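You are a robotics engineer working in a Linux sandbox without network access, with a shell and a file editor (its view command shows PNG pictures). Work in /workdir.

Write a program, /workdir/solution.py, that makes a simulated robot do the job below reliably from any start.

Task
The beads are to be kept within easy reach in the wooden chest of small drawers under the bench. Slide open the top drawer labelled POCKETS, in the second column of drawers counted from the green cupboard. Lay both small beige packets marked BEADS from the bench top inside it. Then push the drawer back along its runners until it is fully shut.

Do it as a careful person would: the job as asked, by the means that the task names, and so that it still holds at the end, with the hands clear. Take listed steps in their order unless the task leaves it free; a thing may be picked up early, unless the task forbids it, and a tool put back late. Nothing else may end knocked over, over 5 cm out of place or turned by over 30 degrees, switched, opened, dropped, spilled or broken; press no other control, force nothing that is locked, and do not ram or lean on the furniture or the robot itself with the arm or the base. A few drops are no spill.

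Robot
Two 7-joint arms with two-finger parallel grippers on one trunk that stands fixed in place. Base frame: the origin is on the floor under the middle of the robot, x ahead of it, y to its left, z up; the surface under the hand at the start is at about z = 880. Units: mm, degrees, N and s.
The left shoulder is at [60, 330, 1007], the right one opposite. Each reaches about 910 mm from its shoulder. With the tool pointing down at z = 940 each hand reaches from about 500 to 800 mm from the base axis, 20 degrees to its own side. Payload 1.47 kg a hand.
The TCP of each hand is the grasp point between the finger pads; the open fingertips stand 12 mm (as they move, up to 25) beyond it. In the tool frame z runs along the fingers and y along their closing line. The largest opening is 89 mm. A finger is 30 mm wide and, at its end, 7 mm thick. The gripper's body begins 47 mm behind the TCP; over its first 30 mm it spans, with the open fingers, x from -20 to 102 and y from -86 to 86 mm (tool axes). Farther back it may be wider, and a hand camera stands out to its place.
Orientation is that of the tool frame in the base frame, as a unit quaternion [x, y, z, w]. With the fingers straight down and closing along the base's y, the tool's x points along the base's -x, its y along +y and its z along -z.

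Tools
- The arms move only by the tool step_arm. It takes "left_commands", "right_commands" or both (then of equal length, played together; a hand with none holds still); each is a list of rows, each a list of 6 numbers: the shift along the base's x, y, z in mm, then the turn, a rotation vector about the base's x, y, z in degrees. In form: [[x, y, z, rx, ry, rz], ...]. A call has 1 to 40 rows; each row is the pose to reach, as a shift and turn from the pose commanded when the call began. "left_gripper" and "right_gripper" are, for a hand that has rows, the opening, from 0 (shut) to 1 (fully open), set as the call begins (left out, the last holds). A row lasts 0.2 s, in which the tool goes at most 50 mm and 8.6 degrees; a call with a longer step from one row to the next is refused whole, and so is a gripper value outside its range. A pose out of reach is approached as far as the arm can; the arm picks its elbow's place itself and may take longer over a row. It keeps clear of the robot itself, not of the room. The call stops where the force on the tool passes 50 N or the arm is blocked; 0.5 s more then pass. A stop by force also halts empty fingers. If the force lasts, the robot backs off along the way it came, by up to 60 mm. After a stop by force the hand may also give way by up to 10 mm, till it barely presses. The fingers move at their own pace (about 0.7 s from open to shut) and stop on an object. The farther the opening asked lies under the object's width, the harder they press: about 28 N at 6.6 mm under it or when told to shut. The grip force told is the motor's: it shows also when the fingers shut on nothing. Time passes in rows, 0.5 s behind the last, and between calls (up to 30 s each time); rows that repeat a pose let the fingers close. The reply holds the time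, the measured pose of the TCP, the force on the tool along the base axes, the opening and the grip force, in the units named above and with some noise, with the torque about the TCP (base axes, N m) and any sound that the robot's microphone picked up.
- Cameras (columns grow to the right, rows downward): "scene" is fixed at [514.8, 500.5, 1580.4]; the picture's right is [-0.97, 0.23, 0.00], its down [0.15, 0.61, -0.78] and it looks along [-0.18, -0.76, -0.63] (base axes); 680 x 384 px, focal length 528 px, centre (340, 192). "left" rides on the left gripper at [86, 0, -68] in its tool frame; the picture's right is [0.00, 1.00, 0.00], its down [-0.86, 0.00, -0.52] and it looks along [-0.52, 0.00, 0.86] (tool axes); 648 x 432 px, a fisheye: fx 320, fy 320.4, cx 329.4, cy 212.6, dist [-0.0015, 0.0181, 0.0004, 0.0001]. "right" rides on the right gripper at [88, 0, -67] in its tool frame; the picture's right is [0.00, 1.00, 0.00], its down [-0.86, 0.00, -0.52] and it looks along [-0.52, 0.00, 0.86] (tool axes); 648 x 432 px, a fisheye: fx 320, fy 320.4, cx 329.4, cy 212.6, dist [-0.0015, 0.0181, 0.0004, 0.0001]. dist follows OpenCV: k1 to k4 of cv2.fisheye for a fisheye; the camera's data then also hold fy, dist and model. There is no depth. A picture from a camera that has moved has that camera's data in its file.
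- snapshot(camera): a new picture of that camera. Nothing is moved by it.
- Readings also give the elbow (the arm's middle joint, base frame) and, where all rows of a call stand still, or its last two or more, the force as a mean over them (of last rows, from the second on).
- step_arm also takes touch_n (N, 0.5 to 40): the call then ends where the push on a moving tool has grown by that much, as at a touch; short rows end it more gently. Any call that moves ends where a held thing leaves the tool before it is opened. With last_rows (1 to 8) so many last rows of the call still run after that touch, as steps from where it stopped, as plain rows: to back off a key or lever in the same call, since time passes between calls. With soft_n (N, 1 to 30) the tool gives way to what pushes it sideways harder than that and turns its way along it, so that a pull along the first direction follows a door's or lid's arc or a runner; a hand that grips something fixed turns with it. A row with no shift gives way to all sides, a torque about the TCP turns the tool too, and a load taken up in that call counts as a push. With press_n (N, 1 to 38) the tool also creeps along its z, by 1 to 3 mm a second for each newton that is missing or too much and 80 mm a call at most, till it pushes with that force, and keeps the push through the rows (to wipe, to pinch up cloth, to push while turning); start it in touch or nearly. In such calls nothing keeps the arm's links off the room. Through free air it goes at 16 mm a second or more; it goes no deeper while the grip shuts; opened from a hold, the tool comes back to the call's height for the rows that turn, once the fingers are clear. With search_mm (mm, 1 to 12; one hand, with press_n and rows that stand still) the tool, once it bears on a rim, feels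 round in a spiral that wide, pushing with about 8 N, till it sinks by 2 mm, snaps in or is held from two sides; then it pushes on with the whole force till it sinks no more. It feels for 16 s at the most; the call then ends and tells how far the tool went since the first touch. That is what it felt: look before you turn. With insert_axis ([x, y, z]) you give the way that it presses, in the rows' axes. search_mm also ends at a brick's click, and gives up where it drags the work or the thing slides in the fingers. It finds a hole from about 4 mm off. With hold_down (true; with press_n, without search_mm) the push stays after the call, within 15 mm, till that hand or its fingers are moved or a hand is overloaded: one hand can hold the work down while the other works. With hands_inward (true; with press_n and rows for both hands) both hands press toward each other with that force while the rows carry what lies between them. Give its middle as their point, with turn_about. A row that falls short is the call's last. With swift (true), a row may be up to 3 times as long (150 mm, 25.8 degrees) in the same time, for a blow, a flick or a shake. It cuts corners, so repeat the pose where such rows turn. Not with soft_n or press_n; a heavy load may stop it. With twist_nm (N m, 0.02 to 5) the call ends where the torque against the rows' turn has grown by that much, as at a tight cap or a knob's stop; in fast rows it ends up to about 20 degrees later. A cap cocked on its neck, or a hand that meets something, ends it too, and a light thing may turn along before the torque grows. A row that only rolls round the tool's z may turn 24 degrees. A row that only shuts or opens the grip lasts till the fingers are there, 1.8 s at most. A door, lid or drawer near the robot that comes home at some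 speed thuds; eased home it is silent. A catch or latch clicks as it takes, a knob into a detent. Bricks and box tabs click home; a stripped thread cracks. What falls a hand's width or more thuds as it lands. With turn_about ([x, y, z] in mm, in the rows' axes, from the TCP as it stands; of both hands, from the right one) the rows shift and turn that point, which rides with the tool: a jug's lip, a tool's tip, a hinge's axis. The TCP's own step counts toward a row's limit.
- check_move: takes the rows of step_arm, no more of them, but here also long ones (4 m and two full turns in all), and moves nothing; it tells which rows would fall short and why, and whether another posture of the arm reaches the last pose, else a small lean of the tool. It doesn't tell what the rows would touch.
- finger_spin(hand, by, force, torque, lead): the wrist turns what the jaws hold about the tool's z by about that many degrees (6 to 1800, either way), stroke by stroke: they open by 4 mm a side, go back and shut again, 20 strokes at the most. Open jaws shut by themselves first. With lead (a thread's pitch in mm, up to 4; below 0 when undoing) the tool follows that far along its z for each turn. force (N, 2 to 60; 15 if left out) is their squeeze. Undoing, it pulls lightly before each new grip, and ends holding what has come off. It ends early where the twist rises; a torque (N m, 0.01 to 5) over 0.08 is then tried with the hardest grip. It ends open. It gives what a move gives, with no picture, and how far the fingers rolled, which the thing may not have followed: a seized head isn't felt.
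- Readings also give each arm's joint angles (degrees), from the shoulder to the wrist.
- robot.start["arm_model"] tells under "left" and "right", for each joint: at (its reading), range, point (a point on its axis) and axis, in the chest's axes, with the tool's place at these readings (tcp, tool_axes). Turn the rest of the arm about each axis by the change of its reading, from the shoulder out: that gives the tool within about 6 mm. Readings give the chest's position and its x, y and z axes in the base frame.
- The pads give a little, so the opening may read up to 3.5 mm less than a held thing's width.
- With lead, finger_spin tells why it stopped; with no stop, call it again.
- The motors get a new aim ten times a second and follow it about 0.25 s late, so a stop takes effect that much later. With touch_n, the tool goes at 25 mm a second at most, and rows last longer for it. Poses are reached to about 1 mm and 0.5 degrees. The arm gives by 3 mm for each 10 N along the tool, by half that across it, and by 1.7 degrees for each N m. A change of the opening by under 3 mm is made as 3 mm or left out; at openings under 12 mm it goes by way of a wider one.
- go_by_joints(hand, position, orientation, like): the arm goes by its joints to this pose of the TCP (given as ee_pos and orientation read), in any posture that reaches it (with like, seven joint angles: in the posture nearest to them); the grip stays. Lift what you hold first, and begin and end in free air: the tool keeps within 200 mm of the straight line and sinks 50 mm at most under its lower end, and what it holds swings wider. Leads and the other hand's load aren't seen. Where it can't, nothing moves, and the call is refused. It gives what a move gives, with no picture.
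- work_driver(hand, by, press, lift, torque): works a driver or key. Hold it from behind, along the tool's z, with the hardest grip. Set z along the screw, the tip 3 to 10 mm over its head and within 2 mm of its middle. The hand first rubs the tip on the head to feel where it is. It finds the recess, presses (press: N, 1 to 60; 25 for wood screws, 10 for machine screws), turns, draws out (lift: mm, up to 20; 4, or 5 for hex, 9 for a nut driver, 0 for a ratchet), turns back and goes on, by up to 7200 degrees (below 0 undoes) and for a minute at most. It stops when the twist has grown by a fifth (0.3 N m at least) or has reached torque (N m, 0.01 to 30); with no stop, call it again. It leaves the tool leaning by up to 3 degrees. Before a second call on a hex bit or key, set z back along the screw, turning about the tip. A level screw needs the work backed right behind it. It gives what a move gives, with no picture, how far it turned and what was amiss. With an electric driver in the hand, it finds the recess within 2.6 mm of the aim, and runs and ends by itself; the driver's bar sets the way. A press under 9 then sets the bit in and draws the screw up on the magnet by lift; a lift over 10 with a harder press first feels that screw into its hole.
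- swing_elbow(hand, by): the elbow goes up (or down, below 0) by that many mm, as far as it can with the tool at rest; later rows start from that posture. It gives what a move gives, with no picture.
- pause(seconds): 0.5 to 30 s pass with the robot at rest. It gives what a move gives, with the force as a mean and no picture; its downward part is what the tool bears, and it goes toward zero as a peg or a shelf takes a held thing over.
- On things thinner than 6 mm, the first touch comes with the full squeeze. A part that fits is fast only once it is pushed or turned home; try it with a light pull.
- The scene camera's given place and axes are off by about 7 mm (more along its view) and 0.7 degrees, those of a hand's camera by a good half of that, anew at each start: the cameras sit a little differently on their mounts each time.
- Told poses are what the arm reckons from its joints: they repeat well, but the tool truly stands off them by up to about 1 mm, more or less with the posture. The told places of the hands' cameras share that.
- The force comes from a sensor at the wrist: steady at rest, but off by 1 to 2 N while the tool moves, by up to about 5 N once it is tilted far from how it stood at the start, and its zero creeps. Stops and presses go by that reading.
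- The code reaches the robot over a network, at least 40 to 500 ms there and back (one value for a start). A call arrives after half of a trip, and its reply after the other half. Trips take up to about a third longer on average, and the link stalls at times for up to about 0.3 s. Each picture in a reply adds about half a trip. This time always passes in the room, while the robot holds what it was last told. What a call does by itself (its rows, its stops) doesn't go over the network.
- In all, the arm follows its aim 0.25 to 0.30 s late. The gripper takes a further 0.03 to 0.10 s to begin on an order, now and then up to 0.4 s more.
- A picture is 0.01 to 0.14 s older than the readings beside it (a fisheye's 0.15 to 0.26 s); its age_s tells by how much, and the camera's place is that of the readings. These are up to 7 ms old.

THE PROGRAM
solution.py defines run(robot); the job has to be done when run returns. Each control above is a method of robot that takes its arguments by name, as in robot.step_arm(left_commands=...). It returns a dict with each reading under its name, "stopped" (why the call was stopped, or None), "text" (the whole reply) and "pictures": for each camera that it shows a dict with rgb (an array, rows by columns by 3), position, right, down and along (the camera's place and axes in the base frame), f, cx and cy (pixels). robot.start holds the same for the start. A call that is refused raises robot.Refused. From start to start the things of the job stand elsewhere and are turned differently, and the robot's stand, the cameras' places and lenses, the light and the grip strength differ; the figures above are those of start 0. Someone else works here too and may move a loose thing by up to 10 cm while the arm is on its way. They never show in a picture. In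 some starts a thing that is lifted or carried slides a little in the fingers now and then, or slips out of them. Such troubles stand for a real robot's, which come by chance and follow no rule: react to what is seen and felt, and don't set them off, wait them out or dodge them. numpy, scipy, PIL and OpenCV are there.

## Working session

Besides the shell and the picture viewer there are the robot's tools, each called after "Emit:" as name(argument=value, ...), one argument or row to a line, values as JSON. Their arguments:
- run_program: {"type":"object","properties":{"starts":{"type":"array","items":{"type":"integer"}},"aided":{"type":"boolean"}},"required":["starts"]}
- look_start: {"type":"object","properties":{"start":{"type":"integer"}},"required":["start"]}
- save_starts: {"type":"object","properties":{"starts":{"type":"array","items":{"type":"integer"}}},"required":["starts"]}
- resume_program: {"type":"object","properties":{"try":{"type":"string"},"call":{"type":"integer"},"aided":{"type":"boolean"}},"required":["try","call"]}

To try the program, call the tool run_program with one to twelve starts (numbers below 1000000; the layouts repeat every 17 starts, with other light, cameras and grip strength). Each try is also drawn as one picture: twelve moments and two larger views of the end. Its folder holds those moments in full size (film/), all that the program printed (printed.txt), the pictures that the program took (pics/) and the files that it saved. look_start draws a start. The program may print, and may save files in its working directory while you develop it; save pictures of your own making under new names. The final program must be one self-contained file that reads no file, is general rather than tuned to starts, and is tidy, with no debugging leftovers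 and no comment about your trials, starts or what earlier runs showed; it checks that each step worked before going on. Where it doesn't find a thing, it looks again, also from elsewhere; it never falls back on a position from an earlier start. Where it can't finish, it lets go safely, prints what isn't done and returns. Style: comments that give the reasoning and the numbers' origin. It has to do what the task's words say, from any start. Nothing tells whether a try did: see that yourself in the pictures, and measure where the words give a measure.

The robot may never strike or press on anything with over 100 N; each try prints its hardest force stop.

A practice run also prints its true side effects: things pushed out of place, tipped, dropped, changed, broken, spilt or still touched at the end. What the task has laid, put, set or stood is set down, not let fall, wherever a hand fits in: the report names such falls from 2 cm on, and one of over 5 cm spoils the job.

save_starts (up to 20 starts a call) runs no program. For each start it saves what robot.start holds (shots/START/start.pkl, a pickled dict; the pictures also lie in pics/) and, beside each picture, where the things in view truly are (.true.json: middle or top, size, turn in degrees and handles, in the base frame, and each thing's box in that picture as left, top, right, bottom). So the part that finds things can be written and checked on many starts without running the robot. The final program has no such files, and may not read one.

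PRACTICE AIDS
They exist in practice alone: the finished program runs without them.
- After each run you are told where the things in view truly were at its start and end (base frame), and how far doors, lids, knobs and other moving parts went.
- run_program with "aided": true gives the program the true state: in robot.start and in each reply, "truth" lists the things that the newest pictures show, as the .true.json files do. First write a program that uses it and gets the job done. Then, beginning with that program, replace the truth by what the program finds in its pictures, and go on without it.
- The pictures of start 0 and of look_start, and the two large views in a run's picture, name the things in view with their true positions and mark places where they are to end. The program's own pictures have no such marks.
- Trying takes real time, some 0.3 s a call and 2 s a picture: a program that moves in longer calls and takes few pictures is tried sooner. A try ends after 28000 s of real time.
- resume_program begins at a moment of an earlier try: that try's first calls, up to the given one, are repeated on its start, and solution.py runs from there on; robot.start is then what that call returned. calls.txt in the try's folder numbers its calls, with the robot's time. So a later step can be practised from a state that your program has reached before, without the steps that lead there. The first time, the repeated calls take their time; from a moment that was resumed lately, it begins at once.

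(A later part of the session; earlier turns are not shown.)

```bash
cd /workdir/dev && cat parts/30_hand.py && cat parts/90_debug.py
```

```text
# ----------------------------------------------------------------------------------
# Arms
# ----------------------------------------------------------------------------------

# From the arm model: the wrist's pivot lies 247 mm behind the TCP and 76 mm to the
# side, and upper arm and forearm together are 649 mm long.
WRIST_BACK, WRIST_SIDE, ARM_LENGTH = 247.0, 76.0, 649.0
ARM_FOLDED = 230.0  # shoulder to wrist, with the elbow near its stop
# A resting hand stands out to its own side, above all that lies on the bench, so that
# neither it nor its elbow is in the other arm's way.
PARK_BEARING, PARK_RADIUS, PARK_Z = 60.0, 380.0, 1060.0


def raised(pose, z):
    return np.r_[pose[:2], z, pose[3:]]


def interpolate(start, poses, step, turn):
    """Poses on the straight way through `poses`, `step` mm and `turn` degrees apart at most."""
    path = []
    for goal in poses:
        change = goal - start
        count = int(np.ceil(max(np.linalg.norm(change[:3]) / step, np.abs(change[3:]).sum() / turn, 1)))
        path += [start + change * (i + 1) / count for i in range(count)]
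        start = goal
    return path


class Hand:
    """One arm with its gripper and camera. Its poses are in the base frame.

    Yaw is not wrapped but counts whole turns, so that moving from one yaw to the
    next never takes the wrist through its stop, which lies where the camera points
    back at the shoulder.
    """

    def __init__(self, robot, name):
        self.robot, self.name, self.reply = robot, name, robot.start
        model = robot.start["arm_model"][name]
        self.shoulder = np.add(robot.start["chest position"], model["point"][0])
        # The first and the last joint are upright at the start; these are their senses.
        self.senses = np.sign([model["axis"][0][2], model["axis"][6][2]])
        wrist = self.senses[1] * self.read("joint angles")[6]
        self.pose = np.r_[self.read("ee_pos"), self.bearing(self.read("ee_pos")) + wrist, 0, 0]
        self.pose = self.measured()
        self.parked = False
        self.mount_error, self.mount_fit = np.zeros(3), 0.0

    def read(self, what):
        return np.array(self.reply[f"{self.name}_{what}"])

    def axes(self):
        return Rotation.from_quat(self.read("orientation")).as_matrix()

    def measured(self):
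        yaw, roll, pitch = Rotation.from_matrix(self.axes() * [1, -1, -1]).as_euler("ZXY", degrees=True)
        return np.r_[self.read("ee_pos"), self.pose[3] + wrap(yaw - self.pose[3]), roll, -pitch]

    def distance(self, pose):
        """How far the hand is from a pose, with a turn counted at an arm of 100 mm."""
        return np.linalg.norm(pose[:3] - self.read("ee_pos")) + 100 * np.linalg.norm(
            tool_axes(*pose[3:]) - self.axes()) / np.sqrt(2)

    def bearing(self, point):
        return np.degrees(np.arctan2(point[1] - self.shoulder[1], point[0] - self.shoulder[0]))

    def wrist_turn(self, pose):
        return pose[3] - self.bearing(pose)

    def wound(self, pose):
        """The same pose, with the count of turns that keeps the wrist within its stops."""
        return np.r_[pose[:3], self.bearing(pose) + wrap(self.wrist_turn(pose)), pose[4:]]

    def margin(self, poses):
        """By how much these poses spare the arm from being fully stretched or folded."""
        stretches = [self.stretch(pose) for pose in poses]
        return min(ARM_LENGTH - max(stretches), min(stretches) - ARM_FOLDED)

    def stretch(self, pose):
        """The distance from shoulder to wrist that this pose needs."""
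        along = tool_axes(*pose[3:])[:, 2]
        offset = pose[:3] - WRIST_BACK * along - self.shoulder
        return np.hypot(offset @ along, np.linalg.norm(np.cross(offset, along)) - WRIST_SIDE)

    def view_of(self, reply):
        """The reply's picture. The mount is measured anew until the fingers' outline
        was seen well, since a dark ground may hide part of it."""
        state = (reply["pictures"][self.name], self.read("ee_pos"), self.axes(), self.read("width"))
        if self.mount_fit < 0.75 and self.read("width") > FULL_OPENING - 1:
            error, fit = mount_error(View(*state))
            if fit > max(self.mount_fit, 0.5):
                self.mount_error, self.mount_fit = error, fit
        return View(*state, self.mount_error)

    def look(self):
        self.reply = self.robot.pause(seconds=0.5)  # a picture is up to 0.26 s old
        return self.view_of(self.robot.snapshot(camera=self.name))

    def commands(self, path):
        back = tool_axes(*self.pose[3:]).T
        turns = [Rotation.from_matrix(tool_axes(*pose[3:]) @ back).as_rotvec(degrees=True) for pose in path]
        rows = [np.r_[pose[:3] - self.pose[:3], turn].tolist() for pose, turn in zip(path, turns)]
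        return {f"{self.name}_commands": rows}

    def can_reach(self, poses):
        """Whether the arm gets through these poses without meeting a limit or the robot."""
        step, turn = 40.0, 8.0
        while len(path := interpolate(self.pose, poses, step, turn)) > 40:
            step, turn = 1.1 * step, 1.1 * turn
        try:
            return "fall short" not in self.robot.check_move(**self.commands(path))["text"]
        except self.robot.Refused:
            return False

    def move(self, *poses, step=40.0, turn=8.0, opening=None, touch=None):
        """Go through the poses, `step` mm to a row of 0.2 s. False if the move ended
        early: by a touch of `touch` N, a stop, a lost load or the arm's limits."""
        self.parked = False
        options = {} if touch is None else {"touch_n": touch}
        if opening is not None:
            options[f"{self.name}_gripper"] = min(opening / FULL_OPENING, 1.0)
        path = interpolate(self.pose, poses, step, turn)
        while path:
            # A row's turn is counted from the call's start: keep it under half a turn.
            count = sum(np.abs(pose[3:] - self.pose[3:]).sum() < 170 for pose in path[:40])
            part, path = path[:count], path[count:]
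            self.reply = self.robot.step_arm(**self.commands(part), **options)
            if self.reply["stopped"] or "out of reach" in self.reply["text"]:
                # The robot's aim then lies on the rows' line, as far along as the tool got.
                self.pose = min(interpolate(self.pose, part, 0.2, 0.2), key=self.distance)
                return False
            self.pose = part[-1]
            options.pop(f"{self.name}_gripper", None)
        return True

    def go(self, *poses, **options):
        """A move through free air, which has to arrive; at the end of the arm's reach,
        within 15 mm."""
        if not self.move(*poses, **options) and (self.reply["stopped"] or self.distance(poses[-1]) > 15):
            raise Failed(f"the {self.name} hand did not get there: {self.reply['stopped'] or 'out of reach'}")
        # After a stop, the robot's aim may differ from what was assumed here.
        if np.linalg.norm(self.read("ee_pos") - self.pose[:3]) > 2.0:
            self.reply = self.robot.pause(seconds=0.5)
            self.pose = self.measured()
            self.move(poses[-1], step=10.0)

    def grip(self, opening):
        """Set the fingers, wait for them, and return the opening that they reached."""
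        self.move(*[self.pose] * 3, opening=opening)
        return float(self.read("width"))

    def holds(self, width):
        """Whether the fingers press on something this wide. The pads give by up to 3.5 mm."""
        return self.read("grasp_force") > 5 and -4.5 < self.read("width") - width < 6

    def upright(self, pose):
        """Go by joints to a pose in free air, with the elbow straight above the shoulder.
        Along straight ways the elbow drifts sideways, and would sink lower each time."""
        quaternion = Rotation.from_matrix(tool_axes(*pose[3:])).as_quat()
        first, last = self.senses * [self.bearing(pose), self.wrist_turn(pose)]
        try:
            self.reply = self.robot.go_by_joints(
                hand=self.name, position=pose[:3].tolist(), orientation=quaternion.tolist(),
                like=[float(first), 0, 0, 100, 0, 80, float(last)])
        except self.robot.Refused:
            return  # nothing has moved, and the present posture has to do
        self.pose = pose
        if self.distance(pose) > 20:
            self.pose = self.measured()

    def park(self):
        if self.parked:
            return
        bearing = PARK_BEARING * np.sign(self.shoulder[1])
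        wrist = np.clip(self.wrist_turn(self.pose), -90, 90)
        place = np.r_[(self.shoulder + PARK_RADIUS * heading(bearing))[:2], PARK_Z, bearing + wrist, 0, 0]
        if self.can_reach([place]):
            self.move(place)  # the straight way is the one known to be free
        self.upright(place)
        if self.distance(place) > 20:
            raise Failed(f"the {self.name} hand did not get to its resting place")
        self.parked = True

    def withdraw(self):
        """After a failure: let go, and leave for the resting place with care."""
        try:
            if self.read("grasp_force") > 5:
                self.grip(self.read("width") + 14)
            along = self.axes()[:, 2]
            if along[2] > -0.84:  # flatter than 57 degrees: the hand is at the drawer's front
                self.move(self.pose - np.r_[130 * along, 0, 0, 0], step=5.0, touch=15.0)
            if self.pose[2] < CLEAR_Z - 25:
                self.move(raised(self.pose, CLEAR_Z), step=5.0, touch=15.0)
            if self.pose[2] >= CLEAR_Z - 25:
                self.park()
        except (Failed, self.robot.Refused) as reason:
            print(f"Not done: clearing the {self.name} hand ({reason}).")




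# ---- development only ----
import builtins as _b, re as _re, pickle as _pk
np.set_printoptions(precision=1, suppress=True)
_log = open("log.txt", "w")
def print(*a):
    _b.print(_re.sub(r"(\.\d\d)\d+", r"\1", _re.sub(r"np.float\d\d", "", " ".join(map(str, a)))), file=_log, flush=True)
debug = print
class _Spy:
    def __init__(s, r): s._r = r; s.start = r.start; s.Refused = r.Refused; s.n = 0
    def __getattr__(s, name):
        def call(**k):
            s.n += 1
            try: r = getattr(s._r, name)(**k)
            except s._r.Refused as e:
                print("  [%d] %s REFUSED %s" % (s.n, name, e)); raise
            h = k.get("hand") or k.get("camera") or ("left" if "left_commands" in k else "right" if "right_commands" in k else None)
            extra = [l.split("; the commanded pose")[0].replace("the force on the tool changed by as much as was asked", "TOUCH")[:170] for l in r["text"].split("\n") if not l.startswith(("left_", "right_", "chest", "clock", "taken", "every row")) and "joints allow" not in l]
            if name in ("step_arm", "go_by_joints"):
                print("  [%d] %.0fs %s %s q%s F%s w%.1f/%.0f" % (s.n, r["clock"], h[0], np.round(r[h + "_ee_pos"], 1).tolist(), np.round(r[h + "_joint angles"]).astype(int).tolist(), r[h + "_force"], r[h + "_width"], r[h + "_grasp_force"]), *extra)
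            elif name == "snapshot":
                print("  [%d] snap %s" % (s.n, h), *[(t["centre"], t["yaw"], t["tilt"]) for t in r.get("truth", []) if "beads" in t["name"]])
            elif extra: print("  [%d] %s" % (s.n, name), *extra)
            return r
        return call
_look = Cell.look
def _saving_look(s, hand):
    v = _look(s, hand)
    _pk.dump(dict(picture=dict(v.picture), tcp=v.tcp, axes=v.axes, opening=float(hand.read("width")), error=hand.mount_error, bench=s.bench and (s.bench.origin, s.bench.yaw)), open("view%03d.pkl" % hand.robot.n, "wb"))
    return v
Cell.look = _saving_look
_run = run
def run(robot):
    _run(_Spy(robot))
```

```bash
cd /workdir/dev && cat parts/40_job.py
```

```text
class Cell:
    """The two arms, and what they have seen of the bench."""

    def __init__(self, robot):
        self.hands = [Hand(robot, name) for name in ("left", "right")]
        self.views = [hand.view_of(robot.start) for hand in self.hands]
        self.bench = None

    def look(self, hand):
        self.views.append(hand.look())
        return self.views[-1]

    def make_way_for(self, hand):
        for other in self.hands:
            if other is not hand:
                other.park()

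    def park(self):
        for hand in self.hands:
            hand.park()

    def look_around(self, turn):
        """Further pictures of the furniture, from the resting places with the wrists turned."""
        self.park()
        for hand in self.hands:
            hand.move(np.r_[hand.pose[:3], hand.bearing(hand.pose) + turn, 0, 25], opening=FULL_OPENING)
            self.look(hand)

    def find_frame(self):
        """Set up the bench frame from all pictures so far; False if they do not show it."""
        bench = find_bench(self.views)
        column = None if bench is None else find_column(self.views, bench)
        if column is not None:
            self.bench = bench.shifted(0, column)
        return column is not None


# ----------------------------------------------------------------------------------
# The drawer
# ----------------------------------------------------------------------------------

# Round a packet the gripper's knuckles span 153 mm. They have to pass between the
# drawer's front wall and the bench edge, which are (pull - 87) mm apart.
PULL, LEAST_PULL = 275.0, 250.0
SHUT = 1.5          # a touch is good to about 1 mm, as the told poses are
BAR_OPENING = 28.0  # 9 mm of play each side, and the upper finger still fits behind the bar
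BAR_DEPTH = 10.0    # the TCP stays this short of the bar, so that the tips clear the front

HandleGrip = namedtuple("HandleGrip", "hand side pitch")


class Drawer:
    """Finds the POCKETS drawer and moves it by its handle."""

    def __init__(self, cell):
        self.cell, self.grip, self.pulled = cell, None, 0.0

    def pose(self, pulled, back=0.0, grip=None):
        """The hand on the bar with the drawer this far out, or `back` mm short of it.

        One finger goes above the bar and one below, so the hand can turn about it.
        It slopes down by 30 degrees under the bench's overhang, and by 55 farther out,
        where a flatter hand would meet the robot's stand.
        """
        hand, side, pitch = grip or self.grip
        angles = (90.0 * side, (np.interp(pulled, [50, 200], [30, 55]) - 90) * side, pitch)
        point = np.array([-pulled, 0, BAR_Z]) - (BAR_DEPTH + back) * tool_axes(*angles)[:, 2]
        return hand.wound(self.cell.bench.pose(point, *angles))

    def way(self, start, end, grip=None):
        count = 2 + int(abs(end - start) / 40)
        return [self.pose(pulled, 0, grip) for pulled in np.linspace(start, end, count)]

    def way_out(self, pulled, grip=None):
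        """From the bar back along the fingers till the overhang is cleared, then up and
        towards the hand's own side, away from the foot of the other arm. Far from the
        robot the hand keeps some of its slope, which spares the arm's reach."""
        hand, side, _ = grip or self.grip
        off = self.pose(pulled, np.interp(pulled, [0, 200], [130, 60]), grip)
        aside = self.cell.bench.axes[:, 1] * 100 * np.sign(hand.shoulder[1])
        roll = -side * np.interp(pulled, [0, 200], [15, 0])
        return [off, np.r_[(off[:3] + aside)[:2], CLEAR_Z, off[3], roll, 0]]

    def choose_grip(self, to):
        """The hand and its attitude that move the drawer there most easily, or None. A grip
        that was used before comes first, as its touch of the shut drawer is known."""
        for hand in self.cell.hands:
            hand.grip(BAR_OPENING)  # the robot's check of a move goes by the present opening
        self.cell.park()
        options = []
        for grip in itertools.starmap(HandleGrip, itertools.product(self.cell.hands, (1, -1), (0, 15, -15))):
            # The aim runs up to 10 mm ahead of the hand.
            way = self.way(self.pulled, to + 10 * np.sign(to - self.pulled), grip)
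            path = self.way_out(self.pulled, grip)[::-1] + way + self.way_out(to, grip)
            turn = max(abs(grip.hand.wrist_turn(pose)) for pose in way)
            cost = abs(grip.pitch) + turn / 5 - min(grip.hand.margin(way), 60)
            options.append(((grip != self.grip, cost), grip, path))
        for _, grip, path in sorted(options, key=lambda option: option[0]):
            if grip.hand.can_reach(path):
                debug("grip", grip.hand.name, grip[1:], round(_[1]))
                return grip
        return None

    def read_label(self):
        """Come before the drawer and find its label, from nearer by if need be."""
        hand = self.grip.hand
        off, above = self.way_out(self.pulled)
        if hand.parked:
            hand.go(above, opening=BAR_OPENING)
        for pose in (off, self.pose(self.pulled, 40)):
            hand.go(pose, step=25.0)
            label = find_label(self.cell.look(hand), self.cell.bench, FRONT_X - self.pulled)
            if label is not None:
                debug("label at", label)
                return label
        return None

    def feel_front(self):
        """How far out the shut or nearly shut drawer is, by a fingertip's touch above the bar."""
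        hand = self.grip.hand
        hand.go(self.pose(0, 14), step=10.0)
        if hand.move(self.pose(0, -32), step=1.2, touch=3.0):
            raise Failed("the drawer's front was not felt")
        pose = hand.measured()
        tips = self.cell.bench.from_base(pose[:3] + fingertips(pose[3:], BAR_OPENING))
        debug("front felt", FRONT_X - tips[:, 0].max())
        return FRONT_X - tips[:, 0].max()

    def find(self):
        """Find the drawer by its place, make sure of it by its label, and put the bench
        frame exactly on it. While that fails, the hands look from elsewhere."""
        for turn in (None, 60, -60, 0, 120, -120):
            if turn is not None:
                self.cell.look_around(turn)
            self.grip = self.choose_grip(PULL) if self.cell.find_frame() else None
            if self.grip is None:
                continue
            label = self.read_label()
            if label is not None:
                self.cell.bench = self.cell.bench.shifted(label[0] - FRONT_X, label[1])
                self.cell.bench = self.cell.bench.shifted(-self.feel_front(), 0)
                return
            self.leave()
        raise Failed("no drawer labelled POCKETS was found within reach")

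    def approach(self):
        """Bring the fingers before the bar, wherever the drawer now stands."""
        label = self.read_label()
        if label is not None:
            self.pulled = max(FRONT_X - label[0], 0.0)
        self.grip.hand.go(self.pose(self.pulled, 30), step=15.0)

    def take_bar(self):
        hand = self.grip.hand
        hand.move(self.pose(self.pulled), step=4.0, touch=8.0)
        hand.grip(0)
        return hand.holds(BAR_THICKNESS)

    def slide(self, to, step=15.0, touch=None):
        """Move the held bar, and note from the hand's pose where the drawer then is."""
        hand = self.grip.hand
        arrived = hand.move(*self.way(self.pulled, to)[1:], step=step, touch=touch)
        bar = hand.read("ee_pos") + BAR_DEPTH * hand.axes()[:, 2]
        self.pulled = -self.cell.bench.from_base(bar)[0]
        debug("pulled", self.pulled)
        return arrived

    def let_go(self):
        """Open the fingers, with the aim taken back to the hand so that it does not spring."""
        hand = self.grip.hand
        hand.move(hand.measured(), step=5.0)
        hand.grip(BAR_OPENING)

    def leave(self):
        hand = self.grip.hand
        off, above = self.way_out(self.pulled)
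        if hand.move(off, step=15.0) and hand.move(above):
            hand.upright(above)
            hand.park()
        else:
            hand.withdraw()

    def pull(self, attempt):
        if attempt:  # at first the hand is still there, from finding the drawer
            self.approach()
        # The arm gives under the pull; if much is missing, that is asked for on top.
        if self.take_bar() and self.slide(PULL) and self.pulled < PULL - 10:
            self.slide(2 * PULL - self.pulled)
        done = self.grip.hand.holds(BAR_THICKNESS) and self.pulled >= LEAST_PULL
        self.let_go()
        return done

    def push(self, attempt):
        self.approach()
        if self.take_bar() and self.slide(min(self.pulled, 12.0)):
            # It is eased home at 4 mm a second, till the push has grown by 8 N. More is
            # asked only if that fails, as from 16 N on the bar slides in the fingers.
            self.slide(-10.0 * (1 + attempt), step=0.8, touch=8.0 + 12 * attempt)
        self.let_go()
        if self.pulled < 6:  # the hand's pose is no proof; a touch of the front is
            self.pulled = self.feel_front()
        return self.pulled < SHUT

    def work(self, stroke, to):
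        """Make the stroke and leave. If it fails, the hand begins anew from its resting
        place, with a grip that the robot has checked for the rest of the way."""
        for attempt in range(3):
            if attempt:
                self.grip.hand.withdraw()
                self.grip = self.choose_grip(to) or self.grip
            try:
                if stroke(attempt):
                    return self.leave()
                reason = f"the drawer stands out by about {self.pulled:.0f} mm"
            except Failed as failure:
                reason = failure
        raise Failed(reason)

    def open(self):
        self.find()
        self.work(self.pull, PULL)

    def shut(self):
        self.cell.park()
        self.work(self.push, 0.0)


# ----------------------------------------------------------------------------------
# The packets
# ----------------------------------------------------------------------------------

PLAY = 8.0                # each side of the packet on the way down; a close look is good to 3 mm
SQUEEZE = 6.0             # under the packet's size: about 16 N, firm on its 0.5 N and leaving no mark
TIP_GAP = 3.0             # fingertips above the ground, with the packet on it
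HOVERS = (100.0, 40.0)    # the hand looks from this far back on its way in
LIFT = 32.0               # enough to pass over the other packet, and no more in case of a slip
OPEN_X = 20.0             # along this line the bench is clear of the press, and bears a whole packet
SLOTS_Y = (50.0, -50.0)   # end to end in the 218 mm wide drawer, with 20 mm gaps
# With more roll than this, the higher finger rides over the packet's 18 mm side.
ROLLS, PITCHES = (0, 8, -8), (0, 12, -12, 22, -22, 30)


class Transfer(namedtuple("Transfer", "packet hand yaw roll pitch slot")):
    """One way to move a packet: gripped across its width, to a slot in the drawer. With no
    slot it is gripped by its ends, and only drawn out from beside the press."""

    @property
    def size(self):
        return PACKET[0] if self.slot is None else PACKET[1]

    @property
    def opening(self):
        return min(self.size + 2 * PLAY, FULL_OPENING)


def low_parts(opening):
    """The parts of the gripper that are low enough to meet the heat press (tool frame): the
    camera, the box opposite it, and the fingers' linkage up to the knuckles."""
    linkage = [[x, side * (opening / 2 + out), tip_length(opening) - back]
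               for x in (-15, 15) for side in (1, -1) for out, back in ((27, 46), (37, 57), (46, 78))]
    return np.array([[102, 0, -66], [65, 0, -66], [-56, 0, -82], *linkage], float)


def apart(one, other):
    return np.linalg.norm(one.centre - other.centre)


def tcp_over(ground, angles, size):
    """Where the TCP is when the fingers hold a packet that lies on this point. The
    pads' middle is 0.7 of the way from the TCP to the tips."""
    tips = fingertips(angles, size)
    return np.r_[ground[:2] - 0.7 * tips.mean(axis=0)[:2], ground[2] + TIP_GAP - tips[:, 2].min()]


class Packets:
    """Takes the packets from the bench to the open drawer."""

    def __init__(self, cell, drawer):
        self.cell, self.drawer = cell, drawer
        self.loose = []    # packets last seen on the bench
        self.taken = []    # y of the places in the drawer where one was laid or seen
        self.close = []    # packets whose surroundings were seen from close by
        self.misses = []   # transfers that did not work

    def note(self, view, xs=(EDGE_X, 400), ys=(-650, 650)):
        """Add the packets in this view to those known on the bench, and return them."""
        found = find_packets(view, self.cell.bench, xs, ys, BENCH_Z)
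        self.loose = found + [old for old in self.loose if all(apart(old, new) > 45 for new in found)]
        debug("packets", [(p.centre[:2].round(1).tolist(), round(p.yaw), round(p.score, 2)) for p in found])
        return found

    def forget(self, packet):
        self.loose = [other for other in self.loose if other is not packet]

    def look_down(self, x, y):
        """A picture from above this place, or None if it is out of reach. Pitched by 25
        degrees, the camera looks nearly straight down and past the fingers."""
        options = []
        for hand, yaw in itertools.product(self.cell.hands, (0, 45, -45, 90, -90)):
            pose = hand.wound(self.cell.bench.pose([x, y, CLEAR_Z + 30], yaw, 0, 25))
            if hand.margin([pose]) > 0:
                # Best is the hand that is out already, with its wide picture along the bench.
                cost = 150 * hand.parked + abs(yaw) / 2 + abs(hand.wrist_turn(pose)) / 4
                options.append((cost - min(hand.margin([pose]), 60), hand, pose))
        for _, hand, pose in sorted(options, key=lambda option: option[0]):
            self.cell.make_way_for(hand)
            if hand.can_reach([pose]):
                hand.go(pose, opening=FULL_OPENING)
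                return self.cell.look(hand)
        return None

    def search_bench(self):
        """Look along the bench, outwards from the drawer, till a packet is seen."""
        for y in (0, -250, 250, -500, 500):
            view = self.look_down(40, y)
            if view is not None and self.note(view):
                return

    def count_in_drawer(self):
        view = self.look_down(self.slot_x() - 25, 0)
        xs = (INNER_FRONT_X - self.drawer.pulled, FRONT_X)
        found = [] if view is None else find_packets(view, self.cell.bench, xs, (-100, 100), FLOOR_Z)
        self.taken += [packet.centre[1] for packet in found]
        debug("in drawer", [(p.centre[:2].round(1).tolist(), round(p.yaw), round(p.score, 2)) for p in found])
        return len(found)

    def slot_x(self):
        """Midway between the drawer's front wall and the bench edge."""
        return (INNER_FRONT_X - self.drawer.pulled + EDGE_X) / 2

    def grasp_pose(self, transfer, back=0.0):
        """The hand round the packet, or `back` mm short of that."""
        angles = (transfer.yaw, transfer.roll, transfer.pitch)
        point = tcp_over(np.r_[transfer.packet.centre[:2], BENCH_Z], angles, transfer.size)
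        return self.cell.bench.pose(point - back * tool_axes(*angles)[:, 2], *angles)

    def way(self, transfer):
        """Poses from the grasp to the packet's new place, always above the bench or the drawer.

        In the drawer the fingers close along its length, and the pitch is that of the
        grasp, so that the packet lies flat again. The hand is turned so that it leans
        away from the side wall; if it is upright, its low camera is to the middle.
        """
        bench, pitch = self.cell.bench, transfer.pitch
        grasp = self.grasp_pose(transfer)
        _, y, z = bench.from_base(grasp[:3]) + LIFT * UP
        # The packet is drawn away from the press before it is turned.
        front = np.r_[bench.to_base([OPEN_X, y, z]), grasp[3:]]
        if transfer.slot is None:
            return [raised(grasp, z), front, raised(front, grasp[2])]
        side = np.sign(transfer.slot) * (1 if pitch > 0 else -1)
        angles = (90 * side, 0, pitch)
        slot = np.array([self.slot_x(), transfer.slot, FLOOR_Z])
        down = transfer.hand.wound(bench.pose(tcp_over(slot, angles, transfer.size), *angles))
        # Where it leaves the bench, the hand leans towards the robot to spare the arm's reach.
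        edge = np.r_[bench.to_base([0, np.clip(y, -70, 70), z]), down[3], -8 * side, pitch]
        return [raised(grasp, z), front, edge, raised(down, z), down]

    def poses(self, transfer):
        return [self.grasp_pose(transfer, back) for back in (HOVERS[0], 0)] + self.way(transfer)

    def crowding(self, transfer):
        """0 if the gripping hand has 12 mm of room all round, and 1 more for each 6 mm less."""
        pose, bench, parts = self.grasp_pose(transfer), self.cell.bench, low_parts(transfer.opening)
        spares = np.array([12, 6, 0, -6])[:, None]
        outward = parts * [1, 1, 0] / np.linalg.norm(parts[:, :2], axis=1)[:, None]
        parts = bench.from_base(pose[:3] + (parts + spares[..., None] * outward) @ tool_axes(*pose[3:]).T)
        covered = is_covered(self.cell.views, bench, parts.reshape(-1, 3)).reshape(parts.shape[:2])
        return (covered & (parts[..., 2] < PRESS_Z + spares)).any(axis=1).sum()

    def overlap(self, slot):
        """By how much a packet in this slot would lie on one that is in the drawer."""
        return max([PACKET[0] - abs(slot - y) for y in self.taken] + [0])

    def cost(self, transfer):
        """How awkward a transfer is, on a scale where 12 degrees of pitch count 12."""
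        hand, poses = transfer.hand, self.poses(transfer)
        if hand.margin(poses) < 0:
            return np.inf
        # Tilt takes pad off the packet's 18 mm side, and roll does so fastest.
        tilt = transfer.pitch ** 2 / 12 + 6 * abs(transfer.roll)
        strain = max(30 - hand.margin(poses), 0)
        twist = max(max(abs(hand.wrist_turn(pose)) for pose in poses) - 130, 0) / 2
        if transfer.slot is None:  # a detour, and of no use to a packet in the open
            place = 90 if transfer.packet.centre[0] > OPEN_X + 40 else np.inf
        else:
            place = 10 * (self.overlap(transfer.slot) - min(map(self.overlap, SLOTS_Y)))
        # After a miss, another roll helps more than another pitch.
        repeats = sum(40 + 40 * (miss.pitch == transfer.pitch) for miss in self.misses
                      if apart(miss.packet, transfer.packet) < 20 and miss.roll == transfer.roll
                      and abs(wrap(miss.yaw - transfer.yaw)) < 20)
        return tilt + strain + twist + 35 * self.crowding(transfer) + place + repeats

    def plan(self):
        """The easiest transfer that also leaves the other packet a slot in reach, or None."""
        bench, options = self.cell.bench, []
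        for packet, hand, flip, roll, pitch, slot in itertools.product(
                self.loose, self.cell.hands, (0, 180), ROLLS, PITCHES, (*SLOTS_Y, None)):
            yaw = hand.wound(bench.pose(packet.centre, packet.yaw + flip + 90 * (slot is None)))[3] - bench.yaw
            transfer = Transfer(packet, hand, yaw, roll, pitch, slot)
            if (cost := self.cost(transfer)) < np.inf:
                options.append((cost, transfer))

        def total(option):
            cost, transfer = option
            rest = [c for c, other in options if other.packet is not transfer.packet and other.slot != transfer.slot]
            return cost + (0 if self.taken else min(rest + [300]) / 2)

        for cost, transfer in sorted(options, key=total)[:40]:
            self.cell.make_way_for(transfer.hand)
            if transfer.hand.can_reach(self.poses(transfer)):
                debug("plan", round(cost), self.crowding(transfer), transfer.packet.centre[:2].round(), transfer.hand.name, transfer[2:])
                return transfer
        return None

    def close_in(self, transfer):
        """Bring the open fingers over the packet. It may have been moved meanwhile, so the
        hand looks twice on its way. Returns the transfer as corrected, or None."""
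        hand, planned = transfer.hand, transfer.packet
        x, y, _ = planned.centre
        # A tight place is accepted only if the plan was made from a close look at it.
        accepted = self.crowding(transfer) if any(planned is packet for packet in self.close) else 0
        for back in HOVERS:
            hand.go(self.grasp_pose(transfer, back), opening=transfer.opening)
            self.forget(transfer.packet)
            found = self.note(self.cell.look(hand), (x - 130, x + 130), (y - 130, y + 130))
            same = [packet for packet in found
                    if apart(packet, planned) < 15 and abs(wrap(packet.yaw - planned.yaw, 180)) < 12]
            self.close += same
            if not same or self.crowding(transfer) > accepted:
                return None
            turned = wrap(same[0].yaw - transfer.packet.yaw, 180)
            transfer = transfer._replace(packet=same[0], yaw=transfer.yaw + turned)
        return transfer

    def pick(self, planned):
        """Grip the packet. Returns the transfer as corrected, or None with the hand drawn back."""
        hand, transfer = planned.hand, self.close_in(planned)
        if transfer is not None:
            grasp = self.grasp_pose(transfer)
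            hand.go(self.grasp_pose(transfer, HOVERS[-1] - 8), step=10.0)
            # A touch within the last millimetres is that of the fingertips on the bench.
            if hand.move(grasp, step=3.0, touch=5.0) or hand.distance(grasp) < 4:
                hand.grip(transfer.size - SQUEEZE)
                if hand.holds(transfer.size):
                    self.forget(transfer.packet)
                    return transfer
                hand.grip(transfer.opening)
            self.misses.append(transfer)
        hand.go(self.grasp_pose(transfer or planned, HOVERS[0]), step=20.0)
        return None

    def lay(self, transfer):
        """Carry the held packet to its new place and set it down; True if it got there. If
        something is in the way it is taken back, and if it slips out, the hand only rises."""
        hand = transfer.hand
        lifted, *across, down = self.way(transfer)
        legs = [(lifted, 10.0, None), *[(pose, 25.0, None) for pose in across],
                (raised(down, down[2] + LIFT), 5.0, 8.0)]
        passed = []
        for pose, step, touch in legs:
            if not hand.move(pose, step=step, touch=touch):
                break
            passed.append(pose)
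        arrived = len(passed) == len(legs) and hand.holds(transfer.size)
        if hand.holds(transfer.size):
            if not arrived:
                self.misses.append(transfer)
                hand.move(*passed[::-1], step=15.0)
                down = self.grasp_pose(transfer)
            # It may have slid in the fingers, or come to lie on the other packet, so the
            # ground is found by touch, at 8 mm a second.
            hand.move(raised(hand.pose, down[2] - 6), step=1.6, touch=3.0)
        hand.grip(transfer.size + 10)
        hand.go(raised(hand.pose, lifted[2]), step=20.0)
        hand.move(raised(hand.pose, CLEAR_Z - 20))  # as high as the arm gets
        return arrived

    def put_away(self):
        for view in self.cell.views[:2]:
            self.note(view)
        inside = 0
        for _ in range(12):  # two transfers, and room for moved packets, misses and slips
            if not self.loose:
                self.search_bench()
            if not self.loose and inside >= 2:
                return  # one packet hides the other's label
            if not self.loose:
                raise Failed(f"{inside} got there, and no other is seen on the bench")
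            transfer = self.plan()
            if transfer is None:
                self.loose = []  # what is out of reach is looked for anew
            elif held := self.pick(transfer):
                if self.lay(held) and held.slot is not None:
                    self.taken.append(held.slot)
                    inside += 1
                seen = self.count_in_drawer()
                if seen >= 2:
                    return
                inside = max(inside, seen)
        raise Failed("a packet on the bench could not be reached or kept hold of")


def run(robot):
    cell = Cell(robot)
    drawer = Drawer(cell)

    def attempt(what, step):
        try:
            step()
            return True
        except (Failed, robot.Refused) as reason:
            print(f"Not done: {what} ({reason}).")
            for hand in cell.hands:
                hand.withdraw()
            return False

    if attempt("opening the POCKETS drawer", drawer.open):
        laid = attempt("laying both BEADS packets in the drawer", Packets(cell, drawer).put_away)
    else:
        laid = False
        print("Not done: laying the BEADS packets in the drawer.")
    # A drawer that was moved is shut in any case.
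    if drawer.pulled > SHUT and attempt("shutting the drawer", drawer.shut) and laid:
        print("Done: both packets lie in the POCKETS drawer, and it was felt to be shut.")
```

```bash
cd /workdir/dev && cat brief.sh endsheet.py; sh brief.sh 018 150 | head -120
```

```text
for d in /workdir/runs/$1_start*; do echo "== $(basename $d)"; grep -E "^(grip|plan|in drawer|Done|Not done|front|label [0-9])|left the tool|REFUSED|out of reach|blocked|passe" $d/log.txt | sed -E 's/^label ([0-9.]+).*/L\1/; s/^in drawer (.*)/D\1/; s/^Done.*/DONE/; s/ q\[[^]]*\]//; s/front felt /F/' | tr '\n' ';' | sed -E 's/D\[[^;]*\], [0-9]+, \([0-9.]+\)\), \([^;]*;/D2;/g; s/D\[\([^;]*;/D1;/g' | cut -c1-${2:-700}; echo; done
"""For each try: the last look into the drawer, and the last moment of the film."""
import sys,glob,re,numpy as np,cv2,lib
from PIL import Image
ims=[]
for d in sorted(sum([glob.glob('../runs/%s_start*'%r) for r in sys.argv[1:]],[])):
    s=int(d.split('start')[-1]);H,u,v=lib.frame(s%17);H=H*[1,1,0]
    best=None
    for f in sorted(glob.glob(d+'/pics/*_[lr]*.png'))[2:]:
        p=lib.loadpic(f);c=p['position']-H
        if c[2]>1050 and -260<c@u<-40 and abs(c@v)<130 and p['along'][2]<-0.9: best=p
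    a=lib.rectify(best,H+[0,0,717]-20*u+150*v,-v*1.5,-u*1.5,200,180) if best is not None else np.zeros((180,200,3),np.uint8)
    b=cv2.resize(np.array(Image.open(sorted(glob.glob(d+'/film/*.png'))[-1]).convert('RGB')),(320,180),interpolation=cv2.INTER_AREA)
    im=np.hstack([a,b]).copy();cv2.putText(im,str(s),(3,16),0,.55,(255,0,255),2);ims.append(im)
lib.sheet(ims,min(3,len(ims)) if len(ims)!=4 else 2,'/tmp/s.png')
== 018_start34
grip left (-1, 0) -43;L0.88;F-4.73;grip left (-1, 0) -43;L0.85;plan 12 0 [  47. -155.] right ((-77.0), 0, 0, 50.0);D1;plan 0 0 [ 22. -46.] right ((55.

== 018_start35
grip right (1, 15) -37;L0.88;F-1.46;grip right (1, 15) -38;L0.88;plan 0 0 [  34. -301.] right ((73.0), 0, 0, -50.0);plan 12 0 [ 114. -269.] right ((71

== 018_start46
grip left (-1, 0) -44;L0.9;F-6.90;grip left (-1, 0) -45;L0.92;plan 13 0 [12. 36.] right ((-86.00), 0, 0, 50.0);plan 12 0 [ 80. -23.] right ((-86.0), 0

== 018_start49
grip right (1, 0) -51;L0.89;F-0.38;  [22] 56s r [193.7, 120.9, 909.3] F[0.9, 0.5, -0.9] w28.3/0 right hand out of reach, approached as far as the arm 
```

```bash
cd /workdir/dev && sh brief.sh 018 1200; cat faults.py; cat ../runs/018_start49/log.txt | cut -c1-220 | head -70
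```

```text
== 018_start34
grip left (-1, 0) -43;L0.88;F-4.73;grip left (-1, 0) -43;L0.85;plan 12 0 [  47. -155.] right ((-77.0), 0, 0, 50.0);D1;plan 0 0 [ 22. -46.] right ((55.00), 0, 0, -50.0);D2;L0.81;grip left (-1, 0) -43;L0.82;F0.29;DONE;

== 018_start35
grip right (1, 15) -37;L0.88;F-1.46;grip right (1, 15) -38;L0.88;plan 0 0 [  34. -301.] right ((73.0), 0, 0, -50.0);plan 12 0 [ 114. -269.] right ((71.0), 0, 12, 50.0);D1;plan 83 1 [95. 12.] left ((49.00), -8, 0, -50.0);plan 40 0 [99. 16.] left ((48.00), 0, 22, -50.0);D2;L0.86;  [139] 272s r [211.8, 183.9, 860.8] F[-0.3, 1.2, 1.2] w28.4/0 right hand out of reach, approached as far as the arm can: row 2 (row 2: the arm would meet the other arm; short by 3.0 mm and 0.0 degrees);grip right (1, 15) -36;L0.85;F0.16;DONE;

== 018_start46
grip left (-1, 0) -44;L0.9;F-6.90;grip left (-1, 0) -45;L0.92;plan 13 0 [12. 36.] right ((-86.00), 0, 0, 50.0);plan 12 0 [ 80. -23.] right ((-86.0), 0, 12, 50.0);D1;plan 12 0 [  46. -222.] right ((81.0), 0, -12, -50.0);D2;L0.88;grip left (-1, 0) -44;L0.9;F0.08;DONE;

== 018_start49
grip right (1, 0) -51;L0.89;F-0.38;  [22] 56s r [193.7, 120.9, 909.3] F[0.9, 0.5, -0.9] w28.3/0 right hand out of reach, approached as far as the arm can: row 11 (row 11: the arm would meet the other arm; short by 3.0 mm and 0.0 degrees);  [27] go_by_joints REFUSED it found no way there; nothing moved;grip right (1, 0) -55;L0.82;plan 0 0 [  59. -138.] left ((-150.00), 0, 0, 50.0);D1;plan 0 0 [ 170. -306.] right ((-107.0), 0, 0, -50.0);D2;L0.83;  [113] 246s r [184.7, 118.2, 957.0] F[0.9, -0.1, -0.8] w28.3/0 right hand out of reach, approached as far as the arm can: row 21 (row 21: the arm would meet the other arm; short by 5.0 mm and 0.0 degrees);grip right (1, 0) -51;L0.83;F-0.16;DONE;



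import os
_n = int(os.getcwd().split("start")[-1])
_slide, _c = Drawer.slide, {"pull": 0, "push": 0}
def slide(s, to, step=15.0, touch=None):
    k = "pull" if to > 100 else "push"
    _c[k] += 1
    if _c[k] == 1:
        print("FAULT slide")
        _slide(s, {35: (130, 270), 34: (20, 130), 49: (240, 240), 46: (130, 268)}[_n][k == "push"]); return False
    return _slide(s, to, step, touch)
Drawer.slide = slide
  [1] 3s l [357.5, 159.6, 1153.1] q[69, -28, -27, 109, -12, 96, -137] F[0.1, -0.3, 0.2] w27.6/0
  [2] 4s r [372.4, -121.9, 1106.2] q[59, -21, -20, 114, -7, 86, -139] F[0.0, 0.1, 0.0] w27.6/0
  [4] 9s l [249.7, 659.3, 1060.0] q[12, -39, -52, 119, -30, 88, -62] F[-0.4, -0.1, -0.3] w27.6/0
  [5] 11s l [250.4, 659.1, 1059.4] q[-49, -19, -9, 121, -3, 78, -87] F[0.1, -0.3, 0.1] w27.6/0
  [7] 16s r [249.4, -659.1, 1059.9] q[2, -33, -48, 120, -24, 84, -68] F[0.2, 0.2, 0.0] w27.6/0
  [8] 18s r [250.0, -659.3, 1059.5] q[-49, -19, -10, 121, -3, 78, -87] F[0.2, 0.1, 0.2] w27.6/0
grip right (1, 0) -51
  [10] 22s r [388.7, 15.2, 1020.2] q[-31, -30, 70, 119, 21, 61, -59] F[0.4, 0.0, -0.3] w27.6/0
  [11] 26s r [389.2, 114.3, 813.7] q[31, 36, 43, 122, -102, 74, 52] F[0.8, 0.4, -1.2] w27.6/0
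  [13] snap right
label 0.89 [ 30.    4.5 777.2]
label at [ 30.    4.5 777.2]
  [14] 32s r [488.8, 119.7, 755.4] q[29, 49, 35, 109, -114, 68, 50] F[1.0, 0.4, -1.4] w27.6/0
  [15] 37s r [508.7, 119.6, 743.0] q[29, 51, 34, 106, -116, 67, 49] F[0.8, 0.6, -1.3] w27.6/0 stopped in row 23 (right hand): TOUCH
front felt -0.38
  [16] 38s r [501.3, 120.1, 748.0] q[29, 50, 34, 107, -115, 67, 49] F[1.3, 0.5, -1.4] w27.6/0
  [17] 40s r [501.8, 119.1, 748.4] q[29, 50, 34, 107, -115, 67, 49] F[1.7, 0.5, -0.1] w9.7/25
FAULT slide
  [18] 45s r [269.5, 119.5, 753.2] q[28, 40, 52, 124, -86, 63, 48] F[7.8, 3.1, 2.8] w9.9/25
pulled 234.83
  [19] 46s r [269.5, 119.5, 753.2] q[28, 40, 52, 124, -86, 63, 47] F[1.6, 0.8, -0.2] w9.7/25
  [20] 47s r [269.5, 119.6, 753.2] q[29, 40, 52, 123, -86, 64, 48] F[0.8, 0.4, -0.9] w28.3/0
  [21] 53s r [194.5, 121.3, 859.1] q[24, 25, 69, 126, -67, 70, 41] F[0.8, 0.4, -1.0] w28.3/0
  [22] 56s r [193.7, 120.9, 909.3] q[16, 18, 77, 125, -58, 69, 34] F[0.9, 0.5, -0.9] w28.3/0 right hand out of reach, approached as far as the arm can: row 11 (row 11: the arm would meet the other arm; short by 3.0 mm an
  [23] 57s l [250.1, 659.2, 1059.8] q[-49, -20, -10, 121, -3, 78, -87] F[-0.1, 0.1, -0.1] w27.6/0
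  [24] 59s r [193.6, 120.9, 909.2] q[16, 18, 77, 125, -58, 69, 34] F[0.9, 0.5, -0.9] w28.3/0
  [26] 60s l [250.1, 659.2, 1059.8] q[-49, -20, -10, 121, -3, 78, -87] F[-0.1, 0.0, -0.1] w27.6/0
  [27] go_by_joints REFUSED it found no way there; nothing moved
  [29] 66s r [251.8, -658.8, 1059.8] q[-112, 96, 144, 112, -71, 142, 50] F[0.3, -0.1, 0.0] w28.3/0
  [30] 70s r [250.4, -659.4, 1060.0] q[-58, -19, -2, 121, 0, 78, -17] F[0.4, 0.0, 0.1] w28.3/0
grip right (1, 0) -55
  [32] 74s r [235.1, 20.0, 1019.8] q[-11, -39, 58, 123, 32, 81, -55] F[0.3, -0.3, 0.3] w28.3/0
  [33] 78s r [235.2, 119.5, 799.7] q[40, 24, 43, 127, -70, 55, 42] F[0.8, 0.4, -0.9] w28.3/0
  [35] snap right
label 0.82 [-204.8    0.3  777.2]
label at [-204.8    0.3  777.2]
  [36] 81s r [252.4, 118.9, 775.8] q[40, 28, 40, 126, -75, 54, 45] F[0.9, 0.4, -0.7] w28.3/0
  [37] 83s r [269.5, 118.9, 751.7] q[40, 32, 37, 124, -79, 53, 46] F[0.9, 0.5, -0.7] w28.3/0
  [38] 85s r [270.6, 118.7, 752.1] q[40, 32, 37, 124, -79, 53, 46] F[3.2, 0.5, 1.1] w9.7/25
  [39] 86s r [233.3, 118.8, 751.9] q[44, 32, 39, 126, -78, 55, 49] F[7.9, 0.9, 1.5] w9.7/25
pulled 271.09
  [40] 87s r [233.3, 118.8, 751.9] q[44, 32, 39, 126, -78, 55, 49] F[2.7, 0.8, 0.0] w9.7/25
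  [41] 89s r [233.3, 118.8, 751.9] q[44, 32, 39, 126, -78, 55, 49] F[1.0, 0.4, -1.0] w28.3/0
  [42] 90s r [198.5, 119.5, 800.4] q[43, 24, 44, 128, -68, 57, 45] F[0.6, 0.5, -1.1] w28.3/0
  [43] 92s r [199.0, 18.5, 1020.3] q[34, -24, 29, 128, 12, 73, -32] F[0.2, 0.3, 0.1] w28.3/0
  [44] 94s r [199.5, 18.4, 1020.2] q[66, -20, 2, 128, 1, 72, -23] F[0.5, 0.0, -0.1] w28.3/0
  [46] 98s r [249.6, -659.4, 1059.7] q[21, -46, -55, 118, -37, 92, 13] F[0.4, 0.3, 0.1] w28.3/0
  [47] 101s r [249.8, -658.9, 1059.4] q[-58, -19, -2, 121, 0, 78, -21] F[0.3, -0.3, 0.1] w28.3/0
packets [([63.0, -138.0], 211, (0.88))]
packets [([59.0, -138.0], 210, (0.91)), ([170.0, -306.0], 253, (0.88))]
plan 0 0 [  59. -138.] left ((-150.00), 0, 0, 50.0)
  [49] 109s l [569.9, -18.2, 1005.2] q[11, 34, 36, 69, -19, 82, -105] F[0.4, 0.3, 0.1] w66.0/0
  [51] snap left
packets [([61.0, -137.0], 211, (0.88))]
  [52] 112s l [572.1, -17.7, 945.1] q[8, 36, 37, 78, -21, 74, -103] F[0.1, 0.1, 0.0] w65.5/0
  [54] snap left
packets [([61.0, -136.0], 210, (0.87))]
  [55] 115s l [571.6, -16.3, 938.1] q[8, 36, 37, 79, -22, 73, -104] F[-0.1, -0.1, -0.2] w66.0/0
  [56] 118s l [571.3, -16.8, 905.3] q[8, 37, 36, 82, -23, 68, -103] F[0.0, 0.1, 0.0] w65.5/0
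  [57] 120s l [571.3, -16.8, 905.5] q[8, 37, 36, 82, -23, 68, -103] F[0.4, 0.0, 0.1] w49.2/14
  [58] 122s l [571.1, -16.9, 937.1] q[8, 36, 37, 79, -22, 73, -104] F[0.1, 0.2, -0.5] w49.2/15
  [59] 123s l [530.6, -16.7, 937.8] q[6, 29, 39, 90, -19, 68, -102] F[0.6, 0.1, -0.7] w49.2/14
  [60] 125s l [510.3, 49.9, 937.1] q[4, 10, 31, 114, -12, 52, -49] F[0.0, -0.1, -0.7] w49.2/14
  [61] 127s l [386.9, 169.0, 936.8] q[1, -20, 24, 141, 10, 58, -72] F[0.0, 0.2, -0.7] w49.2/14
  [62] 135s l [387.8, 169.1, 756.3] q[0, 8, 24, 151, -8, 22, -58] F[0.2, -0.2, -0.8] w49.2/14
  [63] 140s l [388.4, 169.3, 724.0] q[4, 15, 19, 150, -17, 17, -52] F[-0.2, 0.1, 1.0] w49.2/14 stopped in row 23 (left hand): TOUCH
  [64] 142s l [388.4, 169.3, 724.0] q[4, 15, 19, 150, -17, 17, -52] F[-0.1, 0.1, 0.1] w59.6/0
  [65] 145s l [387.4, 169.2, 937.6] q[2, -20, 23, 140, 9, 58, -72] F[0.2, -0.2, -0.2] w59.6/0
  [66] 146s l [387.5, 169.5, 999.4] q[2, -23, 21, 133, 9, 69, -72] F[0.1, 0.3, -0.5] w59.6/0
  [68] 150s l [362.9, 119.1, 1049.6] q[-14, -55, 43, 142, 28, 60, 13] F[0.5, -0.2, -0.1] w88.8/0
```

```bash
cd /workdir/runs && ls | tail -8 && ls 018_start46 | head -20 && head -12 018_start46/calls.txt | cut -c1-250 && grep -l "left the tool" */calls.txt | head; grep -l "left the tool" */log.txt | head; cat ../dev/ed.py; python3 -m pyflakes --version; python3 -m pycodestyle --version
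```

```text
017_start34
017_start35
017_start46
017_start47
018_start34
018_start35
018_start46
018_start49
calls.txt
film
film.png
log.txt
pics
printed.txt
solution.py
view013.pkl
view038.pkl
view061.pkl
view064.pkl
view070.pkl
view073.pkl
view090.pkl
view094.pkl
view097.pkl
view113.pkl
view120.pkl
view144.pkl
1 2.9 s step_arm
2 4.5 s step_arm
3 4.6 s check_move
4 9.8 s step_arm
5 12.1 s go_by_joints
6 12.2 s check_move
7 15.3 s step_arm
8 16.9 s go_by_joints
9 17.0 s check_move
10 22.7 s step_arm
11 25.5 s step_arm
12 26.6 s pause
011_start2/log.txt
013_start8/log.txt
016_start35/log.txt
017_start34/log.txt
017_start46/log.txt
def sub(path,a,b):
    s=open(path).read(); assert s.count(a)==1,(path,a,s.count(a)); open(path,'w').write(s.replace(a,b))
H,S,A,J,D=['/workdir/dev/parts/%s.py'%n for n in ('10_head','20_see','30_hand','40_job','90_debug')]
python3.13: No module named pyflakes
python3.13: No module named pycodestyle
```

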